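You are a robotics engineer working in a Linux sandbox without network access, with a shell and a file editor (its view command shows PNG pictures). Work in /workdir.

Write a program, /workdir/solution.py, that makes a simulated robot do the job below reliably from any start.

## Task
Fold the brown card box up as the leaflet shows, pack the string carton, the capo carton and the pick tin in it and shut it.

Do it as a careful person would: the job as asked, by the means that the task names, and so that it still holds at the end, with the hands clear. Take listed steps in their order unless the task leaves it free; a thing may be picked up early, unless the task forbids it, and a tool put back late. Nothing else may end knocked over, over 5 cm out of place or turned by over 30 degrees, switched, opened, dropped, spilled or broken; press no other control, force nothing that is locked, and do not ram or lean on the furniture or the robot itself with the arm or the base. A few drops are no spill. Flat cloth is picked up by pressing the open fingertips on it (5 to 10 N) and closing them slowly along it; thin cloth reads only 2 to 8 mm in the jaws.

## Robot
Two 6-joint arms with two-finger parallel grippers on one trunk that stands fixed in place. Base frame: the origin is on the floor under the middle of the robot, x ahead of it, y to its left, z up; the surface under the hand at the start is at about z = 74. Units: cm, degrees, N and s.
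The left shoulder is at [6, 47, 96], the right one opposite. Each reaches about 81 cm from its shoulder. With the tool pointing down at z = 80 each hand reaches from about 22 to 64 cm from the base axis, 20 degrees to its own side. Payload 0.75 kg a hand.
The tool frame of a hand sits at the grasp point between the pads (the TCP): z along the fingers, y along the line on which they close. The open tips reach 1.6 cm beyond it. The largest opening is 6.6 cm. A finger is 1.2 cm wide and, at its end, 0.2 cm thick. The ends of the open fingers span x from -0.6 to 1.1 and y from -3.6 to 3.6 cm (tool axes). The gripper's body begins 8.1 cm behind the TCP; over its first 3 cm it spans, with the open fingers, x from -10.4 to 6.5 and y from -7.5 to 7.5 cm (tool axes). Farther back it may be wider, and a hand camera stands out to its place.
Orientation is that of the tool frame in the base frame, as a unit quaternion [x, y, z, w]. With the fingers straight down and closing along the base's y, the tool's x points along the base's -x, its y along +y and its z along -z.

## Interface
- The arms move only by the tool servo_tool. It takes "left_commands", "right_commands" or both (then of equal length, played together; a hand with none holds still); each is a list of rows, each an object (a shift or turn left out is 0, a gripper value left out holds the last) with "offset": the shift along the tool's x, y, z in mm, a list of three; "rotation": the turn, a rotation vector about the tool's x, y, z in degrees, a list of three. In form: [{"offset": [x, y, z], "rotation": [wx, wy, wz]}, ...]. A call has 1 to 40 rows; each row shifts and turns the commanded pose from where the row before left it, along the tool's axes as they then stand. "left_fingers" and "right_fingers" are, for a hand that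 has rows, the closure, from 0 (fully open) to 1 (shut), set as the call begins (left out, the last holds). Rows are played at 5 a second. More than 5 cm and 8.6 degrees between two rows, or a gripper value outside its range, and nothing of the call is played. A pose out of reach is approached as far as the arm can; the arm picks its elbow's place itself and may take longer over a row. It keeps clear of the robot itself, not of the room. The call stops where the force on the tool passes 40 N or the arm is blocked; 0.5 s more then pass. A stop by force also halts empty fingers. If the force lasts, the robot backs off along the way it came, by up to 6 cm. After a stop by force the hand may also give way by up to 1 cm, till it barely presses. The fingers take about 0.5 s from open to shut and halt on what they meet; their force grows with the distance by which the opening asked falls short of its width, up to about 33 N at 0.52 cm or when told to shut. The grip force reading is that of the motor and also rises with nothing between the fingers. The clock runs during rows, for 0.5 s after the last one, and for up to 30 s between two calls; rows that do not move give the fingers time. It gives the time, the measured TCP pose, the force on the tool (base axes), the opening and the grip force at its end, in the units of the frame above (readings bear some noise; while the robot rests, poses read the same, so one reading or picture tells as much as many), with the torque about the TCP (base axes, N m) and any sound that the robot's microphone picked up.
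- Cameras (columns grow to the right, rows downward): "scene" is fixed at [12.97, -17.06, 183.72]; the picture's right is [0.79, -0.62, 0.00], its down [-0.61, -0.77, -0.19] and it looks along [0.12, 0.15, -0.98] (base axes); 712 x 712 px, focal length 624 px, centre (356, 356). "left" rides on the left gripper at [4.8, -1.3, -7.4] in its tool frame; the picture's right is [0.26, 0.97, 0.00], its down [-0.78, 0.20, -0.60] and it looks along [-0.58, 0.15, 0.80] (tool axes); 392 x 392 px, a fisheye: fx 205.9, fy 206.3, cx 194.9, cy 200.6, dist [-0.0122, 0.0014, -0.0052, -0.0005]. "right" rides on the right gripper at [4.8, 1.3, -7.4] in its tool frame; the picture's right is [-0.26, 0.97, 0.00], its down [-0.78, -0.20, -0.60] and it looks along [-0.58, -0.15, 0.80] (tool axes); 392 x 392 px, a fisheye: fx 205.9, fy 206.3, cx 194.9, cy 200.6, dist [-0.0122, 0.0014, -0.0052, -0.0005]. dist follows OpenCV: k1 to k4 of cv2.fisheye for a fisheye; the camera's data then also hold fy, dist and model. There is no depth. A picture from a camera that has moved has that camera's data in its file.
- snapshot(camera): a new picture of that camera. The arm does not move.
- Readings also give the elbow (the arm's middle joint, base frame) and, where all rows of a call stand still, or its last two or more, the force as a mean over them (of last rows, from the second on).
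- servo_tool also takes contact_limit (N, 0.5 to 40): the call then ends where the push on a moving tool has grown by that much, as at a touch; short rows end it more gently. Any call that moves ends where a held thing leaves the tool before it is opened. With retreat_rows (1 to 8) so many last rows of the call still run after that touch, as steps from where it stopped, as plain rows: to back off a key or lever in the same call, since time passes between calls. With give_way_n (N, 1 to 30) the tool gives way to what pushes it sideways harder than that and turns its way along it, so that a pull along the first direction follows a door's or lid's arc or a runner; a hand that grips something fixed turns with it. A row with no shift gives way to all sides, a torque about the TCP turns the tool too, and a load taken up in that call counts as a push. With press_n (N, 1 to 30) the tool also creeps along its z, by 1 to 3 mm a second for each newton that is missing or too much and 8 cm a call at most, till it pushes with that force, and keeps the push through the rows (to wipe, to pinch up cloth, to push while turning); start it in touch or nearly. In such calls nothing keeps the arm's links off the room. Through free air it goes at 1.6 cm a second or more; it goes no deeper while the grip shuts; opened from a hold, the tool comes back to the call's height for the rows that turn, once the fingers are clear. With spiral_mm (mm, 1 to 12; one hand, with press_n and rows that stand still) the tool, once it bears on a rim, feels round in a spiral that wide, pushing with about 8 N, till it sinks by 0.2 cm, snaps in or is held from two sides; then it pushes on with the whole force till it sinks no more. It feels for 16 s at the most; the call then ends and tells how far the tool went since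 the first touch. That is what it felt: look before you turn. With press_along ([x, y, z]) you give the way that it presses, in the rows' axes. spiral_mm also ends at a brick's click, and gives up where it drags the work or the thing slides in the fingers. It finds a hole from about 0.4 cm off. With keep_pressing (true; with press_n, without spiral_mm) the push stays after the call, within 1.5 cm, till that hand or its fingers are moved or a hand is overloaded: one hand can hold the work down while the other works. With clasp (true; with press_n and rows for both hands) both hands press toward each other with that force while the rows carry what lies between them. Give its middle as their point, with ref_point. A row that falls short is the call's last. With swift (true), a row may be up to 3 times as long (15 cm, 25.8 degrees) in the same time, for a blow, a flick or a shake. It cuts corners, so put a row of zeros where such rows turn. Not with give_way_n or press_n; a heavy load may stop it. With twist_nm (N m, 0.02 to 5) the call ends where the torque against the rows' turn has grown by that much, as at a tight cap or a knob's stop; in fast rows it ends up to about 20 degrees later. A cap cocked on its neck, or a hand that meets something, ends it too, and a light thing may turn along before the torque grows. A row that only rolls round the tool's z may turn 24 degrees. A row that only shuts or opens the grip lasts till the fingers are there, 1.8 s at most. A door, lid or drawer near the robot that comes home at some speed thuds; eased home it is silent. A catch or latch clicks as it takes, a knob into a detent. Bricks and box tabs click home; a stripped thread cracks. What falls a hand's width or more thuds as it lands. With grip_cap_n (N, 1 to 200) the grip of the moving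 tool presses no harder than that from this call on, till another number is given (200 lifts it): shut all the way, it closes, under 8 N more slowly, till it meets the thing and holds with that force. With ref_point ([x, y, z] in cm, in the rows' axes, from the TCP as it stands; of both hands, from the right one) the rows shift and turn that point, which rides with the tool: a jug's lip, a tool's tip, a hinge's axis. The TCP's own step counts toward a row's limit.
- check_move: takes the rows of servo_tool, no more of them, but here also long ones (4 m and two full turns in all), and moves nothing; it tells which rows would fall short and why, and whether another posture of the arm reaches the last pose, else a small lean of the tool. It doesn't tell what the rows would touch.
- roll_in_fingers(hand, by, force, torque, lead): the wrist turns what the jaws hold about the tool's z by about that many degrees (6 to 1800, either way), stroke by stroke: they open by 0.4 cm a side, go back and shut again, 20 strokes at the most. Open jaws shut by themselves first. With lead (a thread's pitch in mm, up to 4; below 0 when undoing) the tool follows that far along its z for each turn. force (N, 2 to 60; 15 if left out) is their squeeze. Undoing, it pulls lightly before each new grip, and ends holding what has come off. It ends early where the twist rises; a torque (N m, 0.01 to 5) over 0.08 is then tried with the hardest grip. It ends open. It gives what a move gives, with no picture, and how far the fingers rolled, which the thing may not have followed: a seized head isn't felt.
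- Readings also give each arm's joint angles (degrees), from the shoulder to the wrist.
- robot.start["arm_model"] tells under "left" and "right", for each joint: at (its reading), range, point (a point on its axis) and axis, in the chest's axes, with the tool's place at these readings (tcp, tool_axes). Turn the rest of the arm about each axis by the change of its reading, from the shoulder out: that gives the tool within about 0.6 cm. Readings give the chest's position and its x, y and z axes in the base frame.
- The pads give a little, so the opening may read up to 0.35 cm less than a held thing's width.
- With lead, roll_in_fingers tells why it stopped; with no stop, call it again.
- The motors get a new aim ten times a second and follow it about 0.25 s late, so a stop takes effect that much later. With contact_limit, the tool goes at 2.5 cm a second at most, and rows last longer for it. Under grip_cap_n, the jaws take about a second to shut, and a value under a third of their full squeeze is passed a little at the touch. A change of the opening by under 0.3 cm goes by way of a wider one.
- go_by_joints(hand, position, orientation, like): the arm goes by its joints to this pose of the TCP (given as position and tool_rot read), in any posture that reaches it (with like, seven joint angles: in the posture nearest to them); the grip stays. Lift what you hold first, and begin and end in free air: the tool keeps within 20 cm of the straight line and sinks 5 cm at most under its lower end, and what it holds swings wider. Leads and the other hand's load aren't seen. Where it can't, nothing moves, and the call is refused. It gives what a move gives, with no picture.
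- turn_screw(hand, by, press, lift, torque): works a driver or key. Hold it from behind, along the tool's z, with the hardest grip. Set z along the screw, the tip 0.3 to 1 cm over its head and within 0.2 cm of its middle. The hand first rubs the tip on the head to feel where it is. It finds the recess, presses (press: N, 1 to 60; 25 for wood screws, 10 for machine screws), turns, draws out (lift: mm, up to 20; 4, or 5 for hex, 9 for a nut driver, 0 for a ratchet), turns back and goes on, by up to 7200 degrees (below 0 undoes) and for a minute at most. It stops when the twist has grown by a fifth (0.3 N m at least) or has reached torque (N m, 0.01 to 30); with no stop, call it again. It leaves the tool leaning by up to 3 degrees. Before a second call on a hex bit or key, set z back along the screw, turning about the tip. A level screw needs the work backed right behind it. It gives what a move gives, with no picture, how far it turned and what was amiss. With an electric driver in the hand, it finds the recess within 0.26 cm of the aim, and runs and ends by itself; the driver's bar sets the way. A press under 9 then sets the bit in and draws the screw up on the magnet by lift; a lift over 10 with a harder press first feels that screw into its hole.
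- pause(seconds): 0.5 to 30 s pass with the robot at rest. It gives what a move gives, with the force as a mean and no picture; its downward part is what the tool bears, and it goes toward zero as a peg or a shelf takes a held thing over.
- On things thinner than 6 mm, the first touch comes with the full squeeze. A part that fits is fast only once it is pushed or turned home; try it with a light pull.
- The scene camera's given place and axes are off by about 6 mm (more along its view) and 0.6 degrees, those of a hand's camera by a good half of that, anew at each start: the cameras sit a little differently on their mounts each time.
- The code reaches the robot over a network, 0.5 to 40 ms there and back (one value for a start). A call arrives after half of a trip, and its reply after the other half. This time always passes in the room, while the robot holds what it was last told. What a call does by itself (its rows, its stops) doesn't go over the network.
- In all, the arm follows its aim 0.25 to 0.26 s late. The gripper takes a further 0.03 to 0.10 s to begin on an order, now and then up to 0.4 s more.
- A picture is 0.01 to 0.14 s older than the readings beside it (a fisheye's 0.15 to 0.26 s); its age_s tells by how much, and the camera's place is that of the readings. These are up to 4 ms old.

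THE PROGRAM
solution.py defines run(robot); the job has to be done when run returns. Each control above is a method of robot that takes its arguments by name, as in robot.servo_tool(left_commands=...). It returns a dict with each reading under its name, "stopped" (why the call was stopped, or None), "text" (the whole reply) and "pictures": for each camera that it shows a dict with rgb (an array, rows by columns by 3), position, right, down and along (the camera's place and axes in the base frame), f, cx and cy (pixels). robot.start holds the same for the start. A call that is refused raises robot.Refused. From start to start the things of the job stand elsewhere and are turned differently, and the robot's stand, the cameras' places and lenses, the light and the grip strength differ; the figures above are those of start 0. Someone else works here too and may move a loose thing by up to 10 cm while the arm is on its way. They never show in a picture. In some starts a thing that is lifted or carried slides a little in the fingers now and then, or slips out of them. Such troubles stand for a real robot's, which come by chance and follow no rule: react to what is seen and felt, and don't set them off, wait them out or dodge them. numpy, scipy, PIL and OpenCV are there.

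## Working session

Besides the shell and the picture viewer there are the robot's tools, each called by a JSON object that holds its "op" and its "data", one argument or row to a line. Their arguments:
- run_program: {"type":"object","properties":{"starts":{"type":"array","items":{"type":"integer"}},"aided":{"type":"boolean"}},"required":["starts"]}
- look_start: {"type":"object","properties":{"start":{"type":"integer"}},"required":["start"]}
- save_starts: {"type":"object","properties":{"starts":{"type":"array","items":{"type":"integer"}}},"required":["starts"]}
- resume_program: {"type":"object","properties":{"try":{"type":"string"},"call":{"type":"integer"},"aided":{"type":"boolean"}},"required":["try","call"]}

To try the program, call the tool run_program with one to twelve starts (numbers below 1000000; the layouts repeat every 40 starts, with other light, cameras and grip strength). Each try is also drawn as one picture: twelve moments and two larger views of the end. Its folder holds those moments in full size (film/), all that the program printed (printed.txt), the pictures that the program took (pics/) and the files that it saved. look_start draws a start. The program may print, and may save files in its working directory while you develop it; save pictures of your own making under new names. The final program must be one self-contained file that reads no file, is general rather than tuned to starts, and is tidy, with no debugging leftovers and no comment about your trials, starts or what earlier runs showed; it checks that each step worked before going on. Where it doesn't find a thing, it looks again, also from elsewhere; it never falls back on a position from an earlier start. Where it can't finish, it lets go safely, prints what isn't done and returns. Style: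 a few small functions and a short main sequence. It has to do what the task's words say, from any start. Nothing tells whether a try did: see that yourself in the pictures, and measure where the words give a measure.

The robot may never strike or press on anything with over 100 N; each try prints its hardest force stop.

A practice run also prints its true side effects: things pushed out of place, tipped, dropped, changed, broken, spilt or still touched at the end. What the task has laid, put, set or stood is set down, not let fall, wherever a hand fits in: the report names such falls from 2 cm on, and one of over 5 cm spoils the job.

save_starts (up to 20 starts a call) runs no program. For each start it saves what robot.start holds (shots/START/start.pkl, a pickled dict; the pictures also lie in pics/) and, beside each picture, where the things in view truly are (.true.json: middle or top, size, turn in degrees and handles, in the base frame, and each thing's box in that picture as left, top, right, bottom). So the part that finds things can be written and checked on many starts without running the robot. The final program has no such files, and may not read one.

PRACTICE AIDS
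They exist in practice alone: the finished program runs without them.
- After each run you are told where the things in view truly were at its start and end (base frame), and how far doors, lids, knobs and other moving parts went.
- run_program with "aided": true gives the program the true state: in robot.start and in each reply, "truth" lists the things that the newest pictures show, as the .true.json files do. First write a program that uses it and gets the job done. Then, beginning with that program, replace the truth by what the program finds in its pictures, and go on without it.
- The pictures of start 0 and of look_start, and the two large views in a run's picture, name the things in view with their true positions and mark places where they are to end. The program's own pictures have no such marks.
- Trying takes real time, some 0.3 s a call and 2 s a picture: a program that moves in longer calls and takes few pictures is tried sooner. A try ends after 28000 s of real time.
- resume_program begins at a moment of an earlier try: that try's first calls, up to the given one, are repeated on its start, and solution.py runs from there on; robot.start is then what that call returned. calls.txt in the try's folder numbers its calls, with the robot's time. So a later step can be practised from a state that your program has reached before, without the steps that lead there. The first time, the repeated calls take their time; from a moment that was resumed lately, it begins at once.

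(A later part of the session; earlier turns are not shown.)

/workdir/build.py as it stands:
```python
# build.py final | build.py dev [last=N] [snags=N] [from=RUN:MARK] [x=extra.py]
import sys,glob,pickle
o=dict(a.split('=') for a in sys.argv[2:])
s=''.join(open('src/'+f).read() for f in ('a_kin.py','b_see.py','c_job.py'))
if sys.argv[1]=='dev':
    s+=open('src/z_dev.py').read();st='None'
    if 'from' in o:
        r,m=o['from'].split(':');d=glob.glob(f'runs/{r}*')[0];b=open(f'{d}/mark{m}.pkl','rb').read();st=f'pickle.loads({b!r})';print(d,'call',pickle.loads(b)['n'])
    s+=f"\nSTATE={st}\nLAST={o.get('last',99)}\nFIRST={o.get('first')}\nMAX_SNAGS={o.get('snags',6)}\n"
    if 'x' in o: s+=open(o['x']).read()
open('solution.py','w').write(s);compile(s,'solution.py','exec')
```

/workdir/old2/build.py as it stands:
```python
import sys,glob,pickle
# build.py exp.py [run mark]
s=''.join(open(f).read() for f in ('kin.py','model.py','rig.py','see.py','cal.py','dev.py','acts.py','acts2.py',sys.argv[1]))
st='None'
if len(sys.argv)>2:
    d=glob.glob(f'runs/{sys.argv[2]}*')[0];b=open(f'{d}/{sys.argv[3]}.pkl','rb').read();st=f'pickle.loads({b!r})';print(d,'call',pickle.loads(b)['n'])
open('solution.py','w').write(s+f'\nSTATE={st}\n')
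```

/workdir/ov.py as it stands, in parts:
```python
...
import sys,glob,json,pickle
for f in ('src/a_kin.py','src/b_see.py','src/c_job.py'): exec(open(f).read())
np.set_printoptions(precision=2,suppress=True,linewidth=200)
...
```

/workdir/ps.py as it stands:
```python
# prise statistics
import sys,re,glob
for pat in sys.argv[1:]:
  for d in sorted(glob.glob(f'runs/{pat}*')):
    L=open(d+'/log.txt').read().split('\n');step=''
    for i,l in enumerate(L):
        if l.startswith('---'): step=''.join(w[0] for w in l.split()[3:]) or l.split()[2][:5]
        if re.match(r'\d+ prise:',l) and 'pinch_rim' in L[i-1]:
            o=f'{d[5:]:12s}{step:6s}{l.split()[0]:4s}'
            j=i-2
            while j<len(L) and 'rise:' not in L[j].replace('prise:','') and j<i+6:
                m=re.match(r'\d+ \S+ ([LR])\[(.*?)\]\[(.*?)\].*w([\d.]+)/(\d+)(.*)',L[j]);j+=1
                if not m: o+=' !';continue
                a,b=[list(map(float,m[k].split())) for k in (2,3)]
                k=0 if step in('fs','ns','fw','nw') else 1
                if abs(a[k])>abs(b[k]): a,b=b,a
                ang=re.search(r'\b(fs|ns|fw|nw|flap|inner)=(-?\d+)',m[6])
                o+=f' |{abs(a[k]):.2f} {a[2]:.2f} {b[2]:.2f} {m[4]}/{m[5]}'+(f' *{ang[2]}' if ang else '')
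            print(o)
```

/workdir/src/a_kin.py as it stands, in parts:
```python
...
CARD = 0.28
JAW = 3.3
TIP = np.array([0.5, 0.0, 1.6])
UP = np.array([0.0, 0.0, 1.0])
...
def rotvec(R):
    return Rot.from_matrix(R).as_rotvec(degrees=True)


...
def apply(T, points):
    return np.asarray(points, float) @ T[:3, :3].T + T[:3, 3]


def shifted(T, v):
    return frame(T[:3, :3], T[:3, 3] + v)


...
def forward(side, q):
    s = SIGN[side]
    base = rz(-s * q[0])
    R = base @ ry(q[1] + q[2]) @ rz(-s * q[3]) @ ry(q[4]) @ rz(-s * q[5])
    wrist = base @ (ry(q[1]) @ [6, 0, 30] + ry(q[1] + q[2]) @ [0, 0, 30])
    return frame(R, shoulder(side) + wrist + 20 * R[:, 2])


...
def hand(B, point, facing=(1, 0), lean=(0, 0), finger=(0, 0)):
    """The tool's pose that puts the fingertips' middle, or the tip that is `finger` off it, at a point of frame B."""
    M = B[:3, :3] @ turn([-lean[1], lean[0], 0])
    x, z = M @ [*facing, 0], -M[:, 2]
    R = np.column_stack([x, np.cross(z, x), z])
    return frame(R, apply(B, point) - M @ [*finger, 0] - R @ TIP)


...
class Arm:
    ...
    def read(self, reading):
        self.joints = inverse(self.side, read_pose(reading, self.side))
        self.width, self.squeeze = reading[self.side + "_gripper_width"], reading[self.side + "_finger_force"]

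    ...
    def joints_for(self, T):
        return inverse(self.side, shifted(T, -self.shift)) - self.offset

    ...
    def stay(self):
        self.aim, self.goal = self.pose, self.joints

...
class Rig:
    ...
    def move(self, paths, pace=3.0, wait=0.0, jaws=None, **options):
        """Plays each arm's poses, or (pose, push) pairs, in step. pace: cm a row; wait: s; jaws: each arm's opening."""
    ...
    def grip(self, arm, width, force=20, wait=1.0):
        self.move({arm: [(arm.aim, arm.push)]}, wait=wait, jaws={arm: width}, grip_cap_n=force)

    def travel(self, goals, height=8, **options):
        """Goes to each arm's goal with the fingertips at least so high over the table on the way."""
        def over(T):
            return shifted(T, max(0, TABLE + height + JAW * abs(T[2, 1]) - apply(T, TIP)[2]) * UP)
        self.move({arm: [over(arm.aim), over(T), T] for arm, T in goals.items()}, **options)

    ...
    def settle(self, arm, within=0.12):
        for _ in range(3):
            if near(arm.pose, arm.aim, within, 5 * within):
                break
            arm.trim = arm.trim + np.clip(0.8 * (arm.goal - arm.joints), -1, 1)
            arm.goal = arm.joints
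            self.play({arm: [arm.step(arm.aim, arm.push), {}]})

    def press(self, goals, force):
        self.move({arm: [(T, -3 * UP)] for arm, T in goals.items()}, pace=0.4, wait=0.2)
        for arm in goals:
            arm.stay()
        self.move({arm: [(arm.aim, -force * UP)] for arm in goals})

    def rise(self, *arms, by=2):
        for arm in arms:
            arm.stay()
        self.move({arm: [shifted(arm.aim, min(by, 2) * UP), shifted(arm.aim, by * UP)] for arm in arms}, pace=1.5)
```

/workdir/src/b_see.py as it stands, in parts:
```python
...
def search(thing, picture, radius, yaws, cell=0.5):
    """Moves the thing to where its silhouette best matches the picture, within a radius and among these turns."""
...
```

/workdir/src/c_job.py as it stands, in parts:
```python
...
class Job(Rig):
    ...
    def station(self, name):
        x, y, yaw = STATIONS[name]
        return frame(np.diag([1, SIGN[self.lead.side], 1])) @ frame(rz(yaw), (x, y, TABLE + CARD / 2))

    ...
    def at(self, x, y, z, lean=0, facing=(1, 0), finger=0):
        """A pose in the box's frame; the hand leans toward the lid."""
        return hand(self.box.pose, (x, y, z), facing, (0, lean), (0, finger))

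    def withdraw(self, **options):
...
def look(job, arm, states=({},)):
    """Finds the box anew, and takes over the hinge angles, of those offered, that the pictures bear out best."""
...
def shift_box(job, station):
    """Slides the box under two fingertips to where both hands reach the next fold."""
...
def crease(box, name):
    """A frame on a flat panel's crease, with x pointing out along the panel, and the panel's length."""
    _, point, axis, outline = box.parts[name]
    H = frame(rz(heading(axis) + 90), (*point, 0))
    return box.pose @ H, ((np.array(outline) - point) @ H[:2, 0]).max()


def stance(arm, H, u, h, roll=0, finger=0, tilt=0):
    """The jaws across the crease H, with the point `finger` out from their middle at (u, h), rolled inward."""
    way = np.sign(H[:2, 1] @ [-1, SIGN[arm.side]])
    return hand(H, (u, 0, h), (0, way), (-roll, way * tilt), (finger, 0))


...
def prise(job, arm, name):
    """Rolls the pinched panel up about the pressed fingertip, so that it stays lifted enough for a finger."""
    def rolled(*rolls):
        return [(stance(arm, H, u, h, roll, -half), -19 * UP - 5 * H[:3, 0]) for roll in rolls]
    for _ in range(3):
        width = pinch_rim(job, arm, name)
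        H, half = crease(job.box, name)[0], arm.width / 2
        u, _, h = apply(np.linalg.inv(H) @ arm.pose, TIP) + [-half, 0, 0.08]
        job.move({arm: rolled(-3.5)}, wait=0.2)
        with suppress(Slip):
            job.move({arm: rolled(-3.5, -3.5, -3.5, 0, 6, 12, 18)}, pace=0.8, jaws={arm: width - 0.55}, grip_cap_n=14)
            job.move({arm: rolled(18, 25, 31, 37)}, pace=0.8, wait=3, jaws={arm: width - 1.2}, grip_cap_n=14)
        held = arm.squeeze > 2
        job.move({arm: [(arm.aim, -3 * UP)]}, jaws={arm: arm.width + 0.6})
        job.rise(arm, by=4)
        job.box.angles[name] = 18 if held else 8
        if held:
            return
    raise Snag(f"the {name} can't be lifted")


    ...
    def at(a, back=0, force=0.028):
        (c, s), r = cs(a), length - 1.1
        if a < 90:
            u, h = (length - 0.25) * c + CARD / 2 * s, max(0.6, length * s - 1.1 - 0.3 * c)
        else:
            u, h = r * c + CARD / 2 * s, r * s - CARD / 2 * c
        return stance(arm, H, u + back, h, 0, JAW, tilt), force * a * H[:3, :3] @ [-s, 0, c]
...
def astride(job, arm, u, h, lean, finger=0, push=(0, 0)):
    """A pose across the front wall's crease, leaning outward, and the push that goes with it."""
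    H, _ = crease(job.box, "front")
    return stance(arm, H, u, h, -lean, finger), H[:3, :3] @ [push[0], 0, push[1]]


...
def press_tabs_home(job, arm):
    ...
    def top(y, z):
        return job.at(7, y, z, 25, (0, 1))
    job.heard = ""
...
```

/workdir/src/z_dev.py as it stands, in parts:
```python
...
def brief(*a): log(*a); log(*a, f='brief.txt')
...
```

```bash
cd /workdir && cat > x1.py <<'EOF'

def rows_to(arm, T):
    D = np.linalg.inv(arm.command) @ forward(arm.side, arm.joints_for(T))
    return [{"offset": list(10 * D[:3, 3]), "rotation": list(rotvec(D[:3, :3]))}]
def clear_test(job):
    B = job.station("middle"); keep = job.box.pose; job.box.pose = shifted(B, 4 * UP)
    job.move({job.lead: [astride(job, job.lead, 0.35, 1.7, 0, 0.45)[0]]}, jaws={job.lead: 1})
    job.move({job.rear: [job.at(7, 4, 9, 25, (0, 1))]})
    for x, lean, tilt in ((7,25,0),(7,32,0),(7,40,0),(7,25,8),(7,25,15),(7,32,10),(7.5,30,8),(7,15,20),(7,20,25)):
        o = []
        for y, z in ((-7,7.2),(-8.3,7.2),(-8.3,5.5),(-9.3,7.2),(-10.3,7.2),(-11.3,7.2)):
            r = job.robot.robot.check_move(**{job.rear.side + "_commands": rows_to(job.rear, hand(job.box.pose, (x, y, z), (0, 1), (tilt, lean)))})
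            m = __import__('re').search(r'short by ([\d.]+)', r['text'])
            o.append((m[1] + ('a' if 'other arm' in r['text'] else 'b')) if m else 'ok')
        brief('clear', x, lean, tilt, o)
    job.box.pose = keep
    job.withdraw()
def trial(job, arm, name, r0, r1, N, H_in, close):
    H, length = crease(job.box, name)
    job.travel({arm: stance(arm, H, length / 2, 7)}, jaws={arm: 2 * JAW}, wait=0.2)
    look(job, arm)
    (H, length), width = crease(job.box, name), min(length + 1.5, 6.55)
    T = stance(arm, H, length + 0.55 - width, CARD / 2, r0, -width / 2)
    job.move({arm: [shifted(T, 0.8 * UP)]}, pace=1.5, jaws={arm: width})
    job.settle(arm)
    job.press({arm: T}, 8)
    job.grip(arm, width - 1, 14)
    arm.stay()
    width -= 1
    def rolled(*rolls):
        return [(stance(arm, H, u, h, roll, -half), -N * UP - H_in * H[:3, 0]) for roll in rolls]
    H, half = crease(job.box, name)[0], arm.width / 2
    u, _, h = apply(np.linalg.inv(H) @ arm.pose, TIP) + [-half, 0, 0.08]
    job.move({arm: rolled(r1)}, wait=0.2)
    with suppress(Slip):
        job.move({arm: rolled(r1, r1, r1, 1, 4)}, pace=0.8, jaws={arm: width - close}, grip_cap_n=14)
    T = np.linalg.inv(H) @ arm.pose
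    brief('trial', r0, r1, N, H_in, close, 'angle', job.robot.ang[name], 'w', arm.width, arm.squeeze, 'inner', apply(T, TIP)[0] - arm.width / 2, job.robot.box)
    job.move({arm: [(arm.aim, -3 * UP)]}, jaws={arm: arm.width + 0.6})
    job.rise(arm, by=4)
    brief('   rest', job.robot.ang[name])
def exp(job):
    shift_box(job, "close")
    for k in range(3):
        for p in ((-1.75,-1.75,19,5,0.4), (-1.75,-0.8,19,5,0.4), (-3,-1.3,19,5,0.4), (-1.75,-3.5,19,5,0.55)):
            trial(job, job.lead, "far side", *p)
        shift_box(job, "close")
    clear_test(job)
def plan(job): return [None, None, (exp,)]
EOF
python3 build.py dev snags=0 from=065_start14:1 x=x1.py
```

```text
runs/065_start14 call 97
```

{"op": "resume_program", "data": {
  "try": "065_start14",
  "call": 97,
  "aided": true
}}

```text
start 14: the program ran to its end; ended at 503 s after 252 calls; force stops 0; side effects: none; picture: runs/066_start14/film.png
truly, at the start (base frame, cm): brown card box middle [35.9, -5.9, 74.1], turned -12.0 degrees; string carton middle [45.7, -42.0, 74.8], turned -5.0 degrees; brown card box inside top [35.9, -5.7, 74.3], turned -12.0 degrees; capo carton middle [44.6, -32.0, 74.8], turned 171.0 degrees; pick tin middle [24.2, 37.5, 74.8], turned 167.0 degrees; brown card box back wall middle [38.3, 5.2, 74.1], turned to -0.0 degrees (shut 90.0, open 0.0); brown card box left back ear middle [26.2, 7.7, 74.1], turned to 0.0 degrees (shut 90.0, open 0.0); brown card box right front ear middle [45.6, -19.4, 74.1], turned to -0.0 degrees (shut 90.0, open 0.0); brown card box left side middle [23.9, -3.3, 74.1], turned to 0.0 degrees (shut 90.0, open 0.0); brown card box lid middle [40.5, 15.8, 74.1], turned to 0.0 degrees (shut 90.0, open 0.0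); brown card box inner wall middle [32.3, -22.7, 74.1], turned to -0.0 degrees (shut 90.0, open 0.0); brown card box right back ear middle [50.3, 2.6, 74.1], turned to 0.0 degrees (shut 90.0, open 0.0); brown card box wall top middle [32.9, -19.9, 74.1], turned to -0.0 degrees (shut 90.0, open 0.0); brown card box right side middle [48.0, -8.4, 74.1], turned to 0.0 degrees (shut 90.0, open 0.0); brown card box left lid wing middle [29.5, 18.5, 74.1], turned to 0.0 degrees (shut 90.0, open 0.0); brown card box front wall middle [33.6, -16.9, 74.1], turned to -0.0 degrees (shut 90.0, open 0.0)
truly, at the end (base frame, cm): brown card box middle [33.7, -3.0, 74.1], turned 4.0 degrees; string carton middle [44.8, -45.4, 74.8], turned 0.0 degrees; brown card box inside top [33.7, -2.9, 74.3], turned 4.0 degrees; capo carton middle [57.0, -45.3, 74.8], turned -180.0 degrees; pick tin middle [24.2, 37.5, 74.8], turned 167.0 degrees; brown card box lid flap middle [31.6, 29.4, 74.2], turned to 0.1 degrees (shut 90.0, open 0.0); brown card box lid middle [32.3, 19.0, 74.1], turned to -0.0 degrees (shut 90.0, open 0.0); brown card box inner wall middle [34.8, -20.3, 74.2], turned to 0.0 degrees (shut 90.0, open 0.0); brown card box wall top middle [34.6, -17.3, 74.2], turned to 0.0 degrees (shut 90.0, open 0.0); brown card box left lid wing middle [21.0, 18.7, 74.2], turned to 0.3 degrees (shut 90.0, open 0.0); brown card box front wall middle [34.4, -14.4, 74.2], turned to 0.0 degrees (shut 90.0, open 0.0); brown card box right lid wing middle [43.5, 20.1, 74.2], turned to 0.3 degrees (shut 90.0, open 0.0); brown card box left front ear middle [22.2, -15.1, 74.2], turned to 0.2 degrees (shut 90.0, open 0.0); brown card box back wall middle [33.0, 8.3, 74.1], turned to -0.0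 degrees (shut 90.0, open 0.0); brown card box left back ear middle [20.7, 7.4, 74.2], turned to 0.2 degrees (shut 90.0, open 0.0); brown card box right front ear middle [46.7, -13.5, 74.2], turned to 0.3 degrees (shut 90.0, open 0.0)
truly, parts that move: brown card box back wall turns from 90 (shut) to 0 (open) degrees: -0 at the start, -0 to 0.1 on the way, -0 at the end; brown card box left back ear turns from 90 (shut) to 0 (open) degrees: 0 at the start, 0 to 0.3 on the way, 0.2 at the end; brown card box right front ear turns from 90 (shut) to 0 (open) degrees: -0 at the start, -0 to 0.3 on the way, 0.3 at the end; brown card box left side turns from 90 (shut) to 0 (open) degrees: 0 at the start, 0 to 0.2 on the way, 0.1 at the end; brown card box lid turns from 90 (shut) to 0 (open) degrees: 0 at the start, 0 to 0 on the way, -0 at the end; brown card box inner wall turns from 90 (shut) to 0 (open) degrees: -0 at the start, -0 to 0.1 on the way, 0 at the end; brown card box right back ear turns from 90 (shut) to 0 (open) degrees: 0 at the start, 0 to 0.4 on the way, 0.3 at the end; brown card box wall top turns from 90 (shut) to 0 (open) degrees: -0 at the start, -0 to -0 on the way, 0 at the end
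```

```bash
cd /workdir && ./B 1
```

```text
== runs/066_start14
trial -1.75 -1.75 19 5 0.4 angle 6.3 w 5.71 11.8 inner -0.3150385161774558 (34.5, -3.3, 6.0, 0)
   rest 0.4
trial -1.75 -0.8 19 5 0.4 angle 6.0 w 5.66 11.8 inner -0.1940582451462527 (34.5, -3.2, 6.0, 0)
   rest 0.5
trial -3 -1.3 19 5 0.4 angle 6.2 w 5.45 9.4 inner 0.026611611366804677 (34.4, -3.2, 6.0, 0)
   rest 0.4
trial -1.75 -3.5 19 5 0.55 angle 6.3 w 5.08 2.1 inner -0.20496079140783507 (33.7, -3.2, 5.0, 0)
   rest 0.0
trial -1.75 -1.75 19 5 0.4 angle 6.6 w 5.67 11.6 inner -0.45753737495243296 (34.3, -3.3, 5.0, 0)
   rest 0.2
trial -1.75 -0.8 19 5 0.4 angle 5.8 w 5.65 12.0 inner -0.20519926249893405 (34.2, -3.3, 5.0, 0)
   rest 0.4
trial -3 -1.3 19 5 0.4 angle 6.6 w 5.52 12.5 inner -0.046817134593725385 (34.1, -3.4, 5.0, 0)
   rest 0.3
trial -1.75 -3.5 19 5 0.55 angle 6.2 w 5.07 3.0 inner -0.015122298458531969 (33.6, -3.3, 4.0, 0)
   rest 0.1
trial -1.75 -1.75 19 5 0.4 angle 6.7 w 5.71 12.6 inner -0.431150531732988 (34.6, -3.2, 5.0, 0)
   rest 0.3
trial -1.75 -0.8 19 5 0.4 angle 7.2 w 5.58 15.8 inner -0.253882853524364 (34.4, -3.2, 5.0, 0)
   rest 0.2
trial -3 -1.3 19 5 0.4 angle 5.5 w 5.26 4.2 inner 0.009730142006517895 (34.1, -3.1, 5.0, 0)
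   rest 0.5
trial -1.75 -3.5 19 5 0.55 angle 6.8 w 5.36 13.0 inner -0.042158878835316216 (34.0, -3.1, 4.0, 0)
   rest 0.3
clear 7 25 0 ['1.9a', '3.2a', 'ok', '4.2a', '5.3a', '6.2a']
clear 7 32 0 ['ok', '1.4a', 'ok', '2.6a', '3.6a', '4.8a']
clear 7 40 0 ['ok', 'ok', 'ok', 'ok', '1.1a', '2.5a']
clear 7 25 8 ['ok', 'ok', 'ok', 'ok', 'ok', 'ok']
clear 7 25 15 ['ok', 'ok', 'ok', 'ok', 'ok', 'ok']
clear 7 32 10 ['ok', 'ok', 'ok', 'ok', 'ok', 'ok']
clear 7.5 30 8 ['ok', 'ok', 'ok', 'ok', 'ok', 'ok']
clear 7 15 20 ['ok', 'ok', 'ok', 'ok', 'ok', 'ok']
clear 7 20 25 ['ok', 'ok', 'ok', 'ok', 'ok', 'ok']
DONE 2 exp call 294 t502 real282
END 
```

```bash
cd /workdir && python3 - <<'EOF'
s=open('src/c_job.py').read()
s=s.replace("""        job.move({arm: rolled(-3.5)}, wait=0.2)""","""        job.move({arm: rolled(-1.9)}, wait=0.2)""")
s=s.replace("rolled(-3.5, -3.5, -3.5, 0, 6, 12, 18)}, pace=0.8, jaws={arm: width - 0.55}","rolled(-1.9, -1.9, -1.9, 1, 6, 12, 18)}, pace=0.8, jaws={arm: width - 0.5}")
s=s.replace("        return job.at(7, y, z, 25, (0, 1))","        return hand(job.box.pose, (7, y, z), (0, 1), (7, 25))")
open('src/c_job.py','w').write(s)
EOF
python3 build.py dev snags=4
```

```text
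(no output)
```

{"op": "run_program", "data": {
  "starts": [25,24],
  "aided": true
}}

```text
start 25: the program ran to its end; ended at 1403 s after 634 calls; force stops 0; side effects: none; picture: runs/067_start25/film.png
truly, at the start (base frame, cm): brown card box middle [33.7, 2.7, 74.1], turned -3.0 degrees; string carton middle [33.0, -28.5, 74.8], turned -39.0 degrees; brown card box inside top [33.7, 2.8, 74.3], turned -3.0 degrees; capo carton middle [52.5, -23.6, 74.8], turned -113.0 degrees; pick tin middle [29.6, 43.8, 74.8], turned 123.0 degrees; brown card box wall top middle [32.9, -11.6, 74.1], turned to -0.0 degrees (shut 90.0, open 0.0); brown card box inner wall middle [32.7, -14.6, 74.1], turned to -0.0 degrees (shut 90.0, open 0.0); brown card box front wall middle [33.0, -8.6, 74.1], turned to -0.0 degrees (shut 90.0, open 0.0); brown card box back wall middle [34.4, 14.0, 74.1], turned to -0.0 degrees (shut 90.0, open 0.0); brown card box right front ear middle [45.3, -9.3, 74.1], turned to -0.0 degrees (shut 90.0, open 0.0); brown card box left front ear middle [20.8, -7.9, 74.1], turned to -0.0 degrees (shut 90.0, open 0.0); brown card box left back ear middle [22.1, 14.6, 74.1], turned to 0.0 degrees (shut 90.0, open 0.0); brown card box lid middle [35.0, 24.8, 74.1], turned to 0.0 degrees (shut 90.0, open 0.0); brown card box right back ear middle [46.6, 13.2, 74.1], turned to 0.0 degrees (shut 90.0, open 0.0); brown card box left side middle [21.4, 3.4, 74.1], turned to 0.0 degrees (shut 90.0, open 0.0); brown card box right side middle [46.0, 1.9, 74.1], turned to 0.0 degrees (shut 90.0, open 0.0)
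truly, at the end (base frame, cm): brown card box middle [37.6, -2.2, 74.1], turned -4.0 degrees; string carton middle [33.9, -3.8, 75.1], turned 86.0 degrees; brown card box inside top [37.6, -2.0, 74.3], turned -4.0 degrees; capo carton middle [41.0, -4.9, 75.1], turned -94.0 degrees; pick tin middle [40.4, 2.7, 75.1], turned 28.0 degrees; brown card box wall top middle [37.0, -10.5, 79.5], turned to 78.6 degrees (shut 90.0, open 0.0); brown card box left front ear middle [30.3, -10.0, 76.8], turned to 89.6 degrees (shut 90.0, open 0.0); brown card box front wall middle [36.9, -10.8, 76.8], turned to 89.6 degrees (shut 90.0, open 0.0); brown card box inner wall middle [37.0, -10.1, 77.0], turned to 100.5 degrees (shut 90.0, open 0.0); brown card box lid flap middle [37.0, -9.7, 76.9], turned to 86.4 degrees (shut 90.0, open 0.0); brown card box left back ear middle [31.5, 6.6, 76.8], turned to 89.9 degrees (shut 90.0, open 0.0); brown card box back wall middle [38.3, 6.6, 76.8], turned to 87.7 degrees (shut 90.0, open 0.0); brown card box lid middle [37.7, -1.5, 79.3], turned to 93.4 degrees (shut 90.0, open 0.0); brown card box left lid wing middle [28.5, -1.1, 77.2], turned to 90.6 degrees (shut 90.0, open 0.0); brown card box left side middle [28.0, -1.5, 76.8], turned to 89.5 degrees (shut 90.0, open 0.0); brown card box right back ear middle [45.0, 5.6, 76.8], turned to 89.5 degrees (shut 90.0, open 0.0)
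truly, parts that move: brown card box wall top turns from 90 (shut) to 0 (open) degrees: -0 at the start, -0.4 to 81 on the way, 78.6 at the end; brown card box inner wall turns from 90 (shut) to 0 (open) degrees: -0 at the start, -0.2 to 127.4 on the way, 100.5 at the end; brown card box front wall turns from 90 (shut) to 0 (open) degrees: -0 at the start, -1.7 to 90.5 on the way, 89.6 at the end; brown card box back wall turns from 90 (shut) to 0 (open) degrees: -0 at the start, -2 to 90.5 on the way, 87.7 at the end; brown card box right front ear turns from 90 (shut) to 0 (open) degrees: -0 at the start, -27.4 to 152.5 on the way, 89.6 at the end; brown card box left front ear turns from 90 (shut) to 0 (open) degrees: -0 at the start, -27.9 to 151.5 on the way, 89.6 at the end; brown card box left back ear turns from 90 (shut) to 0 (open) degrees: 0 at the start, -27.9 to 155.7 on the way, 89.9 at the end; brown card box lid turns from 90 (shut) to 0 (open) degrees: 0 at the start, -0.8 to 93.4 on the way, 93.4 at the end

start 24: the program ran to its end; ended at 1074 s after 578 calls; force stops 0; side effects: order box front is still touched; order box inner is still touched; picture: runs/067_start24/film.png
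truly, at the start (base frame, cm): brown card box middle [42.4, 11.0, 74.1], turned 163.0 degrees; string carton middle [45.9, -46.4, 74.8], turned 69.0 degrees; brown card box inside top [42.3, 10.8, 74.3], turned 163.0 degrees; capo carton middle [24.8, -44.6, 74.8], turned 77.0 degrees; pick tin middle [35.9, 42.7, 74.8], turned 127.0 degrees; brown card box right side middle [30.6, 14.6, 74.1], turned to 0.0 degrees (shut 90.0, open 0.0); brown card box right back ear middle [27.3, 3.9, 74.1], turned to 0.0 degrees (shut 90.0, open 0.0); brown card box back wall middle [39.0, 0.1, 74.1], turned to -0.0 degrees (shut 90.0, open 0.0); brown card box lid flap middle [32.8, -20.1, 74.1], turned to 0.0 degrees (shut 90.0, open 0.0); brown card box right front ear middle [34.0, 25.4, 74.1], turned to -0.0 degrees (shut 90.0, open 0.0); brown card box front wall middle [45.7, 21.8, 74.1], turned to -0.0 degrees (shut 90.0, open 0.0); brown card box lid middle [35.8, -10.2, 74.1], turned to 0.0 degrees (shut 90.0, open 0.0); brown card box right lid wing middle [25.0, -7.2, 74.1], turned to 0.0 degrees (shut 90.0, open 0.0); brown card box wall top middle [46.6, 24.6, 74.1], turned to -0.0 degrees (shut 90.0, open 0.0); brown card box left lid wing middle [46.5, -13.8, 74.1], turned to 0.0 degrees (shut 90.0, open 0.0); brown card box left side middle [54.1, 7.3, 74.1], turned to 0.0 degrees (shut 90.0, open 0.0)
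truly, at the end (base frame, cm): brown card box middle [38.9, 2.9, 74.2], turned 174.0 degrees; string carton middle [45.9, -46.4, 74.8], turned 69.0 degrees; brown card box inside top [38.9, 2.8, 74.3], turned 174.0 degrees; capo carton middle [24.8, -44.6, 74.8], turned 77.0 degrees; pick tin middle [35.9, 42.7, 74.8], turned 127.0 degrees; brown card box right front ear middle [33.1, 12.0, 76.9], turned to 89.6 degrees (shut 90.0, open 0.0); brown card box inner wall middle [39.8, 10.9, 77.0], turned to 105.2 degrees (shut 90.0, open 0.0); brown card box front wall middle [39.9, 11.5, 76.8], turned to 89.9 degrees (shut 90.0, open 0.0); brown card box wall top middle [39.8, 11.2, 79.5], turned to 75.0 degrees (shut 90.0, open 0.0); brown card box right side middle [29.3, 4.0, 76.8], turned to 88.6 degrees (shut 90.0, open 0.0); brown card box left side middle [48.6, 1.9, 76.8], turned to 88.6 degrees (shut 90.0, open 0.0); brown card box right back ear middle [31.3, -4.7, 76.9], turned to 88.7 degrees (shut 90.0, open 0.0); brown card box left back ear middle [44.7, -6.2, 76.9], turned to 88.3 degrees (shut 90.0, open 0.0); brown card box back wall middle [37.7, -8.3, 74.2], turned to -0.1 degrees (shut 90.0, open 0.0); brown card box right lid wing middle [25.3, -18.2, 74.2], turned to 0.1 degrees (shut 90.0, open 0.0); brown card box lid middle [36.5, -19.1, 74.2], turned to 0.1 degrees (shut 90.0, open 0.0)
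truly, parts that move: brown card box right side turns from 90 (shut) to 0 (open) degrees: 0 at the start, 0 to 151.3 on the way, 88.6 at the end; brown card box right back ear turns from 90 (shut) to 0 (open) degrees: 0 at the start, -46 to 155.2 on the way, 88.7 at the end; brown card box back wall turns from 90 (shut) to 0 (open) degrees: -0 at the start, -1.8 to 1 on the way, -0.1 at the end; brown card box lid flap turns from 90 (shut) to 0 (open) degrees: 0 at the start, 0 to 0.2 on the way, 0.2 at the end; brown card box right front ear turns from 90 (shut) to 0 (open) degrees: -0 at the start, -46.1 to 152.1 on the way, 89.6 at the end; brown card box front wall turns from 90 (shut) to 0 (open) degrees: -0 at the start, -1.5 to 90.5 on the way, 89.9 at the end; brown card box lid turns from 90 (shut) to 0 (open) degrees: 0 at the start, -0.7 to 0.6 on the way, 0.1 at the end; brown card box right lid wing turns from 90 (shut) to 0 (open) degrees: 0 at the start, 0 to 0.2 on the way, 0.1 at the end
```

```bash
cd /workdir && ./B 2 | grep -v "^[0-9]* LOOK \(close\|raise\|shut_lid:1258\)"; python3 ps.py 067
```

```text
== runs/067_start24
DONE 0 calibrate call 50 t102 real94
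[-0.06 -0.26 -0.62  1.55 -0.54  2.41] [ 0.03 -0.01 -0.41] [ 0.22  0.16 -0.23 -1.98 -0.01 -3.87] [ 0.    0.04 -0.09]
DONE 1 make_room call 52 t102 real101
120 LOOK gauge:1031 n=441 moved[-0.5  -0.03  1.38] err[ 0.36 -0.35 -0.19] fs 87.0/85.6 cpu2.1 
DONE 2 fold_up far side call 120 t242 real222
181 LOOK gauge:1031 n=485 moved[-0.25 -0.17 -0.11] err[ 0.4  -0.41 -0.43] ns 88.9/88.7 cpu2.3 
DONE 3 fold_up near side call 181 t370 real334
DONE 4 fold_ears front call 210 t447 real407
DONE 5 fold_ears back call 240 t521 real475
  ! 285 stopped in row 2 (left hand): the held thing left the tool; the commanded pose is now the measured one
  ! 287 stopped in row 2 (left hand): the held thing left the tool; the commanded pose is now the measured one
  ! 301 right hand out of reach, approached as far as the arm can: row 1 (row 1: the arm would meet the other arm; short by 0.4 cm and 1.0 degrees)
  ! 307 right hand out of reach, approached as far as the arm can: row 8 (row 8: the arm would meet the other arm; short by 1.1 cm and 1.0 degrees)
  SNAG 307 Snag('a pose is out of reach') ['close_front:1173', 'press_tabs_home:1149', 'rise:324']
  ! 308 left hand out of reach, approached as far as the arm can: row 1 (row 1: the arm would meet the other arm; short by 0.6 cm and 1.0 degrees)
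  ! 334 stopped in row 1 (left hand): the held thing left the tool; the commanded pose is now the measured one
  ! 336 stopped in row 1 (left hand): the held thing left the tool; the commanded pose is now the measured one
  ! 347 right hand out of reach, approached as far as the arm can: row 1 (row 1: the arm would meet the other arm; short by 0.4 cm and 0.0 degrees)
  ! 353 right hand out of reach, approached as far as the arm can: row 7 (row 7: the arm would meet the other arm; short by 0.5 cm and 1.0 degrees)
  SNAG 353 Snag('a pose is out of reach') ['close_front:1173', 'press_tabs_home:1149', 'rise:324']
  ! 381 stopped in row 1 (left hand): the held thing left the tool; the commanded pose is now the measured one
  SNAG 429 Snag("the front wall's tabs aren't locked") ['close_front:1178', 'expect:31']
  ! 465 stopped in row 1 (left hand): the held thing left the tool; the commanded pose is now the measured one
  SNAG 514 Snag("the front wall's tabs aren't locked") ['close_front:1178', 'expect:31']
  ! 536 stopped in row 1 (left hand): the held thing left the tool; the commanded pose is now the measured one
  ! 538 stopped in row 1 (left hand): the held thing left the tool; the commanded pose is now the measured one
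  ! 559 right hand out of reach, approached as far as the arm can: row 1 (row 1: the arm would meet the other arm; short by 0.6 cm and 0.0 degrees)
  ! 577 right hand out of reach, approached as far as the arm can: row 7 (row 7: the arm would meet the other arm; short by 1.0 cm and 1.0 degrees)
  SNAG 577 Snag('a pose is out of reach') ['close_front:1173', 'press_tabs_home:1149', 'rise:324']
UNFINISHED dev: too many snags
END ns=89 nbe=89 nfe=90 front=90 top=75 fs=89 inner=105 ffe=90 fbe=88
== runs/067_start25
DONE 0 calibrate call 50 t103 real93
[ 0.18 -0.35 -0.25  1.78 -2.21  3.03] [-0.03  0.03 -0.21] [-0.44  0.07  0.19 -0.76  0.49 -5.2 ] [ 0.08 -0.02  0.06]
DONE 1 make_room call 64 t131 real113
138 LOOK gauge:1031 n=369 moved[-0.41  0.12 -1.26] err[ 0.26 -0.44 -0.85] fs 86.9/85.6 cpu2.1 
DONE 2 fold_up far side call 138 t285 real249
212 LOOK gauge:1031 n=445 moved[ 0.28 -0.19  1.01] err[ 0.35 -0.56 -1.28] ns 86.6/86.0 cpu2.3 
DONE 3 fold_up near side call 212 t440 real387
DONE 4 fold_ears front call 244 t520 real458
DONE 5 fold_ears back call 273 t594 real525
  ! 333 heard: click, click
DONE 6 close_front call 340 t740 real665
383 LOOK gauge:1031 n=534 moved[0.07 0.07 1.13] err[ 0.23 -0.45 -0.72] fw 98.9/97.2 cpu2.6 
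DONE 7 fold_up far wing call 383 t844 real753
462 LOOK gauge:1031 n=503 moved[-0.12 -0.25  0.47] err[ 0.39 -0.44 -0.78] nw 97.4/96.5 cpu2.7 
DONE 8 fold_up near wing call 462 t1022 real925
  ! 509 right hand out of reach, approached as far as the arm can: row 4 (row 4: joint 2 at its end (1 is at the shoulder); short by 1.2 cm and 1.0 degrees)
523 LOOK gauge:1031 n=511 moved[-0.32 -0.58  0.4 ] err[ 0.36 -0.41 -1.01] flap 67.1/65.4 cpu2.6 
DONE 9 fold_up flap call 523 t1161 real1050
DONE 10 pack string carton call 540 t1195 real1079
DONE 11 pack capo carton call 558 t1226 real1111
DONE 12 pack pick tin call 579 t1258 real1141
DONE 13 raise_lid call 607 t1338 real1233
633 LOOK shut_lid:1263 n=531 moved[ 0.11 -0.83 -0.1 ] err[ 0.34 -0.54 -1.27] back 86.9/87.7 lid 94.3/93.4 cpu6.4 
DONE 14 shut_lid call 633 t1397 real1302
END top=79 inner=100 front=90 back=88 ffe=90 nfe=90 nbe=90 lid=93 fbe=90 ns=90 fs=89 nw=91 flap=86 fw=97
067_start24 fs    85   |9.07 0.21 -0.06 6.55/0 |9.53 0.19 -0.06 5.66/3 |9.52 0.19 -0.06 5.65/2 |9.65 0.21 1.78 5.36/8 *20 |9.87 0.27 2.74 4.18/0 *4 |9.83 0.27 3.10 4.74/0
067_start24 fs    98   |9.14 0.21 -0.07 6.51/0 |9.51 0.18 -0.07 5.73/4 |9.48 0.18 -0.03 5.71/4 |9.47 0.21 1.79 5.42/9 *25 |9.65 0.29 3.24 4.96/14 *43 |9.48 0.29 3.62 5.54/0 *19
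067_start24 ns    146  |9.05 0.06 -0.14 6.59/0 |9.22 0.06 -0.15 5.82/8 |9.21 0.06 -0.12 5.79/8 |9.15 0.13 1.87 5.69/13 *22 |9.28 0.23 2.72 4.18/0 *8 |9.26 0.21 3.06 4.72/0
067_start24 ns    159  |8.95 0.05 -0.13 6.56/0 |9.15 0.05 -0.13 5.83/8 |9.11 0.07 -0.13 5.87/8 |9.14 0.15 1.86 5.64/12 *30 |9.45 0.26 3.21 4.93/14 *45 |9.25 0.22 3.49 5.43/0 *21
067_start24 close 253  |13.84 0.17 -0.05 6.55/0 |14.20 0.16 -0.04 5.92/12 |14.21 0.17 -0.07 5.92/11 |14.25 0.21 1.91 5.75/12 *12 |14.24 0.24 3.56 5.64/12 *32 |14.20 0.23 3.91 6.13/0 *12
067_start25 fs    91   |8.97 0.10 -0.06 6.61/0 |9.35 0.08 -0.06 5.71/7 |9.20 0.09 -0.09 5.70/5 |9.18 0.14 1.59 4.91/0 |9.18 0.19 2.70 4.22/0 |9.19 0.23 3.10 4.81/0
067_start25 fs    104  |8.87 0.08 -0.18 6.58/0 |9.00 0.09 -0.18 6.04/12 |8.98 0.09 -0.11 6.03/11 *1 |9.20 0.13 1.67 5.08/0 *6 |9.19 0.17 2.61 4.16/0 |9.17 0.25 3.11 4.78/0
067_start25 fs    116  |9.17 0.07 -0.13 6.58/1 |9.45 0.09 -0.14 5.70/6 |9.41 0.09 -0.09 5.71/5 |9.47 0.13 1.70 5.19/5 *25 |9.38 0.21 3.13 4.96/12 *43 |9.27 0.24 3.54 5.51/0 *19
067_start25 ns    162  |9.08 0.12 -0.04 6.59/0 |9.25 0.13 -0.03 5.79/7 |9.24 0.11 -0.05 5.78/8 |9.26 0.15 1.65 4.89/0 |9.23 0.21 2.69 4.19/0 |9.26 0.23 3.10 4.74/0
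067_start25 ns    174  |9.04 0.11 -0.08 6.58/0 |9.18 0.15 -0.05 5.81/8 |9.15 0.12 -0.06 5.81/8 |9.13 0.13 1.60 4.91/0 |9.17 0.22 2.68 4.14/0 |9.17 0.27 3.10 4.70/0
067_start25 ns    189  |9.14 0.13 -0.13 6.60/0 |9.32 0.13 -0.13 5.73/5 |9.29 0.11 -0.12 5.72/5 |9.23 0.14 1.81 5.60/12 *22 |9.70 0.20 3.19 5.02/11 *39 |9.74 0.21 3.51 5.44/0 *17
067_start25 close 285  |13.88 0.08 -0.15 6.57/0 |14.12 0.09 -0.14 5.95/10 *0 |14.10 0.06 -0.18 5.95/10 |14.05 0.08 1.87 5.88/13 *11 |14.13 0.16 3.45 5.57/12 *34 |14.04 0.18 3.83 6.07/0 *13
067_start25 fw    349  |8.15 0.30 0.03 6.07/0 |8.67 0.27 0.04 5.29/8 |8.66 0.27 0.04 5.28/8 |8.92 0.30 1.64 4.49/0 *5 |9.01 0.36 2.53 3.64/0 |8.96 0.35 2.88 4.20/0
067_start25 fw    361  |8.34 0.26 0.01 6.08/0 |8.75 0.24 0.01 5.30/7 |8.75 0.25 0.03 5.29/7 |9.07 0.31 1.77 4.84/8 *29 |9.27 0.41 2.92 4.18/12 *44 |9.11 0.37 3.26 4.75/0 *20
067_start25 nw    412  |8.26 0.17 -0.01 6.11/0 |8.69 0.17 0.01 5.27/6 |8.68 0.16 0.00 5.27/6 |8.76 0.20 1.54 4.47/0 |8.91 0.29 2.51 3.76/0 |8.90 0.31 2.94 4.38/0
067_start25 nw    426  |8.12 0.14 -0.07 6.03/0 |8.33 0.16 -0.05 5.47/13 *1 |8.32 0.16 -0.03 5.46/12 |8.31 0.21 1.83 5.30/12 *26 |8.46 0.26 2.49 3.79/0 *10 |8.47 0.28 2.88 4.34/0
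067_start25 nw    440  |8.16 0.15 -0.11 6.09/0 |8.47 0.13 -0.11 5.37/9 |8.46 0.12 -0.10 5.37/9 |8.44 0.18 1.74 5.18/13 *35 |9.16 0.33 2.78 4.07/8 *50 |8.89 0.26 3.03 4.58/0 *24
067_start25 f     476  |29.41 0.23 0.05 5.96/1 |29.65 0.22 0.06 5.13/5 |29.67 0.20 0.04 5.12/5 |29.72 0.25 1.72 4.76/0 |29.79 0.32 2.45 3.61/0 |29.72 0.33 2.87 4.22/0
067_start25 f     489  |29.42 0.23 0.02 5.97/0 |29.55 0.24 0.04 5.27/8 |29.59 0.22 0.04 5.25/8 |29.59 0.27 1.68 4.64/0 *2 |29.63 0.30 2.44 3.63/0 |29.60 0.33 2.83 4.16/0
067_start25 f     501  |29.38 0.21 -0.01 6.01/0 |29.57 0.24 0.03 5.27/8 |29.60 0.23 0.03 5.26/8 |29.59 0.26 1.80 5.11/12 *26 |30.42 0.32 2.85 4.17/13 *42 |30.19 0.32 3.13 4.62/0 *19
```

```bash
cd /workdir && ./L 067_start24 6 | awk '$1>=279 && $1<=312 || $1>=378 && $1<=428' | cut -c1-170
```

```text
279 crease_inner_wall:1107 L[-5.  -21.22  9.27][-4.98 -18.63 10.73] e[0.02 -0.26 0.01] F[-2 0 2] w2.97/0  front=20 inner=60
280 roll_over_ears:1121 L[-4.9 -18.56  1.78][-4.84 -16.03  6.09] e[0.14 -0.08 0.01] F[7 -1 4] w5.00/0  
281 roll_over_ears:1122 L[-5.46 -9.58 4.1][-5.48 -7.05 8.45] e[-0.44 -0.48 -0.06] F[5 -7 0] w5.03/1  front=81
282 roll_over_ears:1125 L[-5.01 -9.03 4.09][-5.01 -5.33 7.22] e[0.  -0.03 -0.08] F[0 -2 -4] w4.85/0  front=89 top=3 inner=72 ffe=89
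283 roll_over_ears:1125 L[-4.97 -8.94 3.98][-4.96 -4.81 5.92] e[0.03 0.09 -0.] F[8 -7 5] w4.56/0  front=90 top=6 inner=87
284 roll_over_ears:1125 L[-5.08 -8.93 3.49][-5.09 -4.83 4.25] e[-0.08 0.08 0.21] F[8 -9 6] w4.17/1  top=9 inner=107
286 resume:272 R[0.07 4.32 0.16] e[-0.1 -0.1 -0.02] F[-3 -8 12] w0.01/16  front=88 top=8 inner=122 box(38.5,1.9,174,0)
286 roll_over_ears:1125 L[-5.19 -8.97 3.][-5.2 -5.32 3.43] e[-0.03 -0.03 -0.02] F[-9 7 0] w3.67/4  
288 resume:272 R[0.03 4.37 0.16] e[-0.15 -0.05 -0.02] F[0 0 15] w0.01/16  front=90 inner=130 box(38.5,1.8,174,0)
288 roll_over_ears:1125 L[-5.09 -8.81 2.77][-5.1 -5.82 3.07] e[0.05 -0.1 -0.03] F[-6 6 -1] w3.01/4  
289 roll_over_ears:1125 L[-5.16 -8.8  2.77][-5.16 -6.29 2.82] e[-0.14 0.21 1.3] F[9 -9 13] w2.51/8  top=17
290 roll_over_ears:1125 L[-5.18 -8.76 2.74][-5.18 -6.62 2.78] e[-0.16 0.47 1.27] F[-7 5 5] w2.14/16  top=24 inner=129
291 roll_over_ears:1125 L[-5.15 -8.76 2.73][-5.13 -6.85 2.78] e[-0.11 0.71 1.27] F[-8 6 4] w1.91/14  top=29 inner=128
292 roll_over_ears:1127 L[-5.16 -8.77 2.7][-5.15 -7.29 2.73] e[-0.13 0.49 1.23] F[-7 5 5] w1.48/16  top=38 inner=126
293 roll_over_ears:1131 L[-5.16 -8.8  2.64][-5.14 -7.33 2.69] e[0.02 -0.05 -0.05] F[-8 8 4] w1.47/6  top=40 fs=87 inner=125
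294 rise:324 R[0.06 4.5 6.92] e[0.03 0.09 -0.22] F[1 0 -5] w0.01/16  top=44 box(38.4,1.8,174,0)
295 press_tabs_home:1140 R[7.13 -7.09 6.91] e[0.13 -0.1 -0.29] F[4 10 1] w0.01/15  top=46 inner=124 box(38.4,1.9,174,0)
297 LOOK press_tabs_home:1142 n=265 moved[-0.08  0.03 -0.22] err[ 0.33 -0.51 -0.23] cpu1.4 
298 press_tabs_home:1143 R[7.06 -7.9  6.23] e[0.06 0.13 -0.37] F[4 11 2] w0.01/16  
299 settle:313 R[6.97 -8.34 6.6] e[-0.03 -0.27 -0.01] F[-4 -9 -4] w0.01/16  top=47 box(38.3,2.0,174,0)
300 settle:313 R[7.17 -7.93 6.43] e[0.17 0.11 -0.17] F[-4 -13 -2] w0.01/16  
301 settle:313 R[7.2 -7.84 6.41] e[0. 0. 0.] F[-2 -7 -4] w0.01/16  
302 press_tabs_home:1146 R[7.02 -7.93 5.56] e[0.02 0.12 0.06] F[3 8 8] w0.01/16  
303 press_tabs_home:1146 R[7.01 -8.1  5.52] e[0.01 -0.04 0.02] F[4 7 16] w0.01/16  back=-2 top=51 inner=122 box(38.3,2.0,174,2)
304 press_tabs_home:1146 R[7.  -8.14 5.48] e[0.  -0.08 -0.02] F[2 1 22] w0.01/16  top=56 inner=120
305 press_tabs_home:1146 R[6.99 -8.13 5.41] e[-0.01 -0.07 -0.09] F[6 13 30] w0.01/16  top=62 inner=118 box(38.3,2.1,174,3)
306 press_tabs_home:1146 R[6.97 -8.11 5.35] e[-0.02 -0.06 -0.15] F[1 3 32] w0.01/16  top=67 inner=113
307 rise:324 R[7.  -7.67 5.89] e[0. 0. 0.] F[0 0 -4] w0.01/15  back=0 top=69 inner=111 box(38.4,2.2,175,0)
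308 back_off:1274 L[-4.99 -12.09  2.2][-4.95 -5.47 2.3] e[0. 0. 0.] F[-4 3 2] w6.62/0  front=86 top=45 inner=94 box(38.4,2.4,175,0)
309 back_off:1279 L[-5.2 -11.86  6.72][-5.15 -5.24 6.86] e[-0.23 0.26 0.54] F[0 -1 -5] w6.62/0  front=60 top=37 inner=78 ffe=87 box(38.3,2.3,175,0)
310 back_off:1279 L[-5.45 -11.63 11.06][-5.4 -5.01 11.24] e[-0.26 0.26 0.37] F[0 0 -4] w6.62/0  front=59
311 back_off:1274 R[6.85 -7.94 6.45] e[-0.1 -0.15 0.36] F[-4 -10 -4] w0.01/16  front=53 inner=76
312 back_off:1279 R[6.88 -6.97 10.09] e[-0.22 0.14 -0.17] F[-3 -12 -2] w0.01/15  
378 roll_over_ears:1125 L[-5.02 -8.9  3.39][-5.02 -4.88 4.11] e[-0.03 0.09 0.09] F[8 -10  3] w4.08/1  front=90 top=39 inner=80 ffe=92
379 roll_over_ears:1125 L[-5.14 -8.89 2.76][-5.14 -5.51 2.98] e[-0.14 0.01 0.14] F[9 -11  5] w3.39/2  top=43 inner=94
380 roll_over_ears:1125 L[-5.09 -8.89 2.13][-5.09 -6.02 2.14] e[-0.09 -0.  0.34] F[6 -9 6] w2.87/4  nfe=91 top=47 inner=103
382 resume:272 R[-0.04 4.75 0.17] e[-0.02 0.05 -0.01] F[-2 -5 12] w0.01/16  nfe=90 front=89 top=50 inner=108 ffe=90 box(38.5,3.1,175,0)
382 roll_over_ears:1125 L[-5.08 -8.95 2.05][-5.08 -6.53 2.05] e[0.03 0.04 0.] F[-3 3 0] w2.42/1  
383 roll_over_ears:1125 L[-4.88 -8.78 1.66][-4.89 -6.89 1.67] e[0.12 0.35 0.17] F[-6 4 -1] w1.89/1  top=53 fs=88 inner=113
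384 roll_over_ears:1125 L[-4.9 -8.24 1.64] e[0.1 0.3 0.14] F[-11  7 -2] w0.85/14  front=90 top=57 inner=122 box(38.5,3.0,175,0)
385 roll_over_ears:1127 L[-4.9 -8.25 1.63] e[0.1 0.29 0.13] F[-9 5 -1] w0.79/20  top=59 inner=121
386 roll_over_ears:1131 L[-4.9 -8.26 1.63] e[0.01 -0.01 0.] F[-8 7 6] w0.79/20  
387 rise:324 R[0.14 5.14 6.94] e[0.19 0.26 -0.21] F[-1 -3 -4] w0.01/16  top=60 inner=119
388 press_tabs_home:1140 R[7.08 -6.84 6.96] e[0.08 0.14 -0.24] F[4 12 0] w0.01/15  
390 LOOK press_tabs_home:1142 n=257 moved[-0.06 -0.15 -0.08] err[ 0.35 -0.44 -0.62] cpu1.4 
391 press_tabs_home:1143 R[6.96 -7.92 6.33] e[-0.04 0.11 -0.27] F[4 12 1] w0.01/16  
392 settle:313 R[7.19 -8.27 6.39] e[0.18 -0.22 -0.21] F[-5 -14 -4] w0.01/16  
393 settle:313 R[6.94 -7.95 6.47] e[-0.05 0.1 -0.13] F[-5 -14 -4] w0.01/15   box(38.5,3.1,175,0)
394 settle:313 R[7.15 -8.09 6.73] e[0.14 -0.04 0.13] F[1 2 -3] w0.01/15  
395 press_tabs_home:1146 R[7.11 -8.1  5.57] e[0.11 -0.04 0.07] F[1 0 7] w0.01/16  top=61 box(38.5,3.1,175,1)
396 press_tabs_home:1146 R[7.11 -8.07 5.56] e[0.11 -0.  0.05] F[1 5 16] w0.01/16  inner=118
397 press_tabs_home:1146 R[7.11 -8.08 5.55] e[0.11 -0.01 0.04] F[-1 -3 23] w0.01/16  
398 press_tabs_home:1146 R[7.1 -8.08 5.54] e[0.1 -0.01 0.03] F[2 1 29] w0.01/16  
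399 press_tabs_home:1146 R[7.09 -8.07 5.5] e[0.09 -0.  -0.01] F[5 12 33] w0.01/16  top=63 inner=117
400 rise:324 R[7.09 -7.86 7.11] e[-0.01 0.21 0.12] F[-1 0 -3] w0.01/16   box(38.5,3.1,175,0)
402 LOOK press_tabs_home:1142 n=289 moved[-0.04  0.07  0.07] err[ 0.31 -0.48 -0.55] cpu1.4 
403 press_tabs_home:1143 R[6.9 -7.55 6.7] e[-0.1  0.25 0.1] F[0 -2 3] w0.01/16  
404 settle:313 R[6.89 -7.78 6.78] e[-0.11 0.02 0.18] F[4 12 1] w0.01/16  
405 settle:313 R[7.08 -7.91 6.6] e[0.09 -0.1 -0.] F[-1 -1 4] w0.01/16  
406 settle:313 R[7.04 -7.84 6.59] e[0.04 -0.05 -0.01] F[4 12 2] w0.01/15  
407 press_tabs_home:1146 R[7.22 -7.81 5.4] e[0.22 -0.01 -0.1] F[-1 -1 8] w0.01/16  top=64 box(38.5,3.1,175,1)
408 press_tabs_home:1146 R[7.23 -7.85 5.42] e[0.22 -0.04 -0.08] F[-1 0 19] w0.01/16  back=-2 inner=115 box(38.5,3.2,175,1)
409 press_tabs_home:1146 R[7.22 -7.87 5.41] e[0.22 -0.06 -0.09] F[0 -1 22] w0.01/16  
410 press_tabs_home:1146 R[7.22 -7.87 5.38] e[0.22 -0.06 -0.12] F[4 11 29] w0.01/15  top=65
411 press_tabs_home:1146 R[7.2 -7.89 5.35] e[0.2 -0.08 -0.15] F[6 16 35] w0.01/16  inner=114
412 rise:324 R[7.2 -7.89 6.74] e[0.  -0.01 -0.11] F[0 0 -4] w0.01/16  back=0 box(38.5,3.2,175,0)
414 LOOK press_tabs_home:1142 n=290 moved[ 0.05  0.09 -0.19] err[ 0.36 -0.49 -0.74] cpu1.8 
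415 press_tabs_home:1143 R[7.02 -8.24 6.58] e[0.03 0.06 -0.02] F[4 12 1] w0.01/15  
416 press_tabs_home:1146 R[6.99 -8.26 5.65] e[-0.01 0.04 0.15] F[4 10 9] w0.01/15  top=66 box(38.5,3.3,174,1)
417 press_tabs_home:1146 R[6.97 -8.33 5.59] e[-0.02 -0.03 0.09] F[1 2 18] w0.01/15  
418 press_tabs_home:1146 R[6.96 -8.46 5.59] e[-0.04 -0.14 0.09] F[-1 -4 26] w0.01/15  back=-2 top=69 inner=111 box(38.5,3.3,174,2)
419 press_tabs_home:1146 R[6.97 -8.44 5.58] e[-0.03 -0.12 0.08] F[3 9 32] w0.01/16  
420 press_tabs_home:1146 R[6.97 -8.43 5.57] e[-0.03 -0.11 0.07] F[5 14 37] w0.01/15   box(38.5,3.3,174,1)
421 rise:324 R[6.94 -8.35 6.98] e[-0.02 0.06 -0.09] F[0 -1 -4] w0.01/16  back=0 box(38.5,3.3,174,0)
422 press_tabs_home:1152 R[5.96 30.34 24.04] e[0.12 -0.11 0.18] F[-4 -5 0] w0.01/16  
423 close_front:1174 L[-4.55 -12.04  1.13][-4.55 -5.49 1.1] e[0.35 -0.48 -0.52] F[2 -1 1] w6.55/1  front=57 top=39 fs=86 inner=76 box(38.5,3.8,175,0)
424 rise:324 L[-4.48 -12.21  7.92][-4.46 -5.65 7.85] e[0.06 -0.15 -0.24] F[0 0 -4] w6.56/0  front=52 box(38.5,3.5,174,0)
425 withdraw:608 L[11.61 -26.21 24.15][10.97 -19.68 24.06] e[0.04 0.36 0.24] F[-5 4 1] w6.56/0  
```

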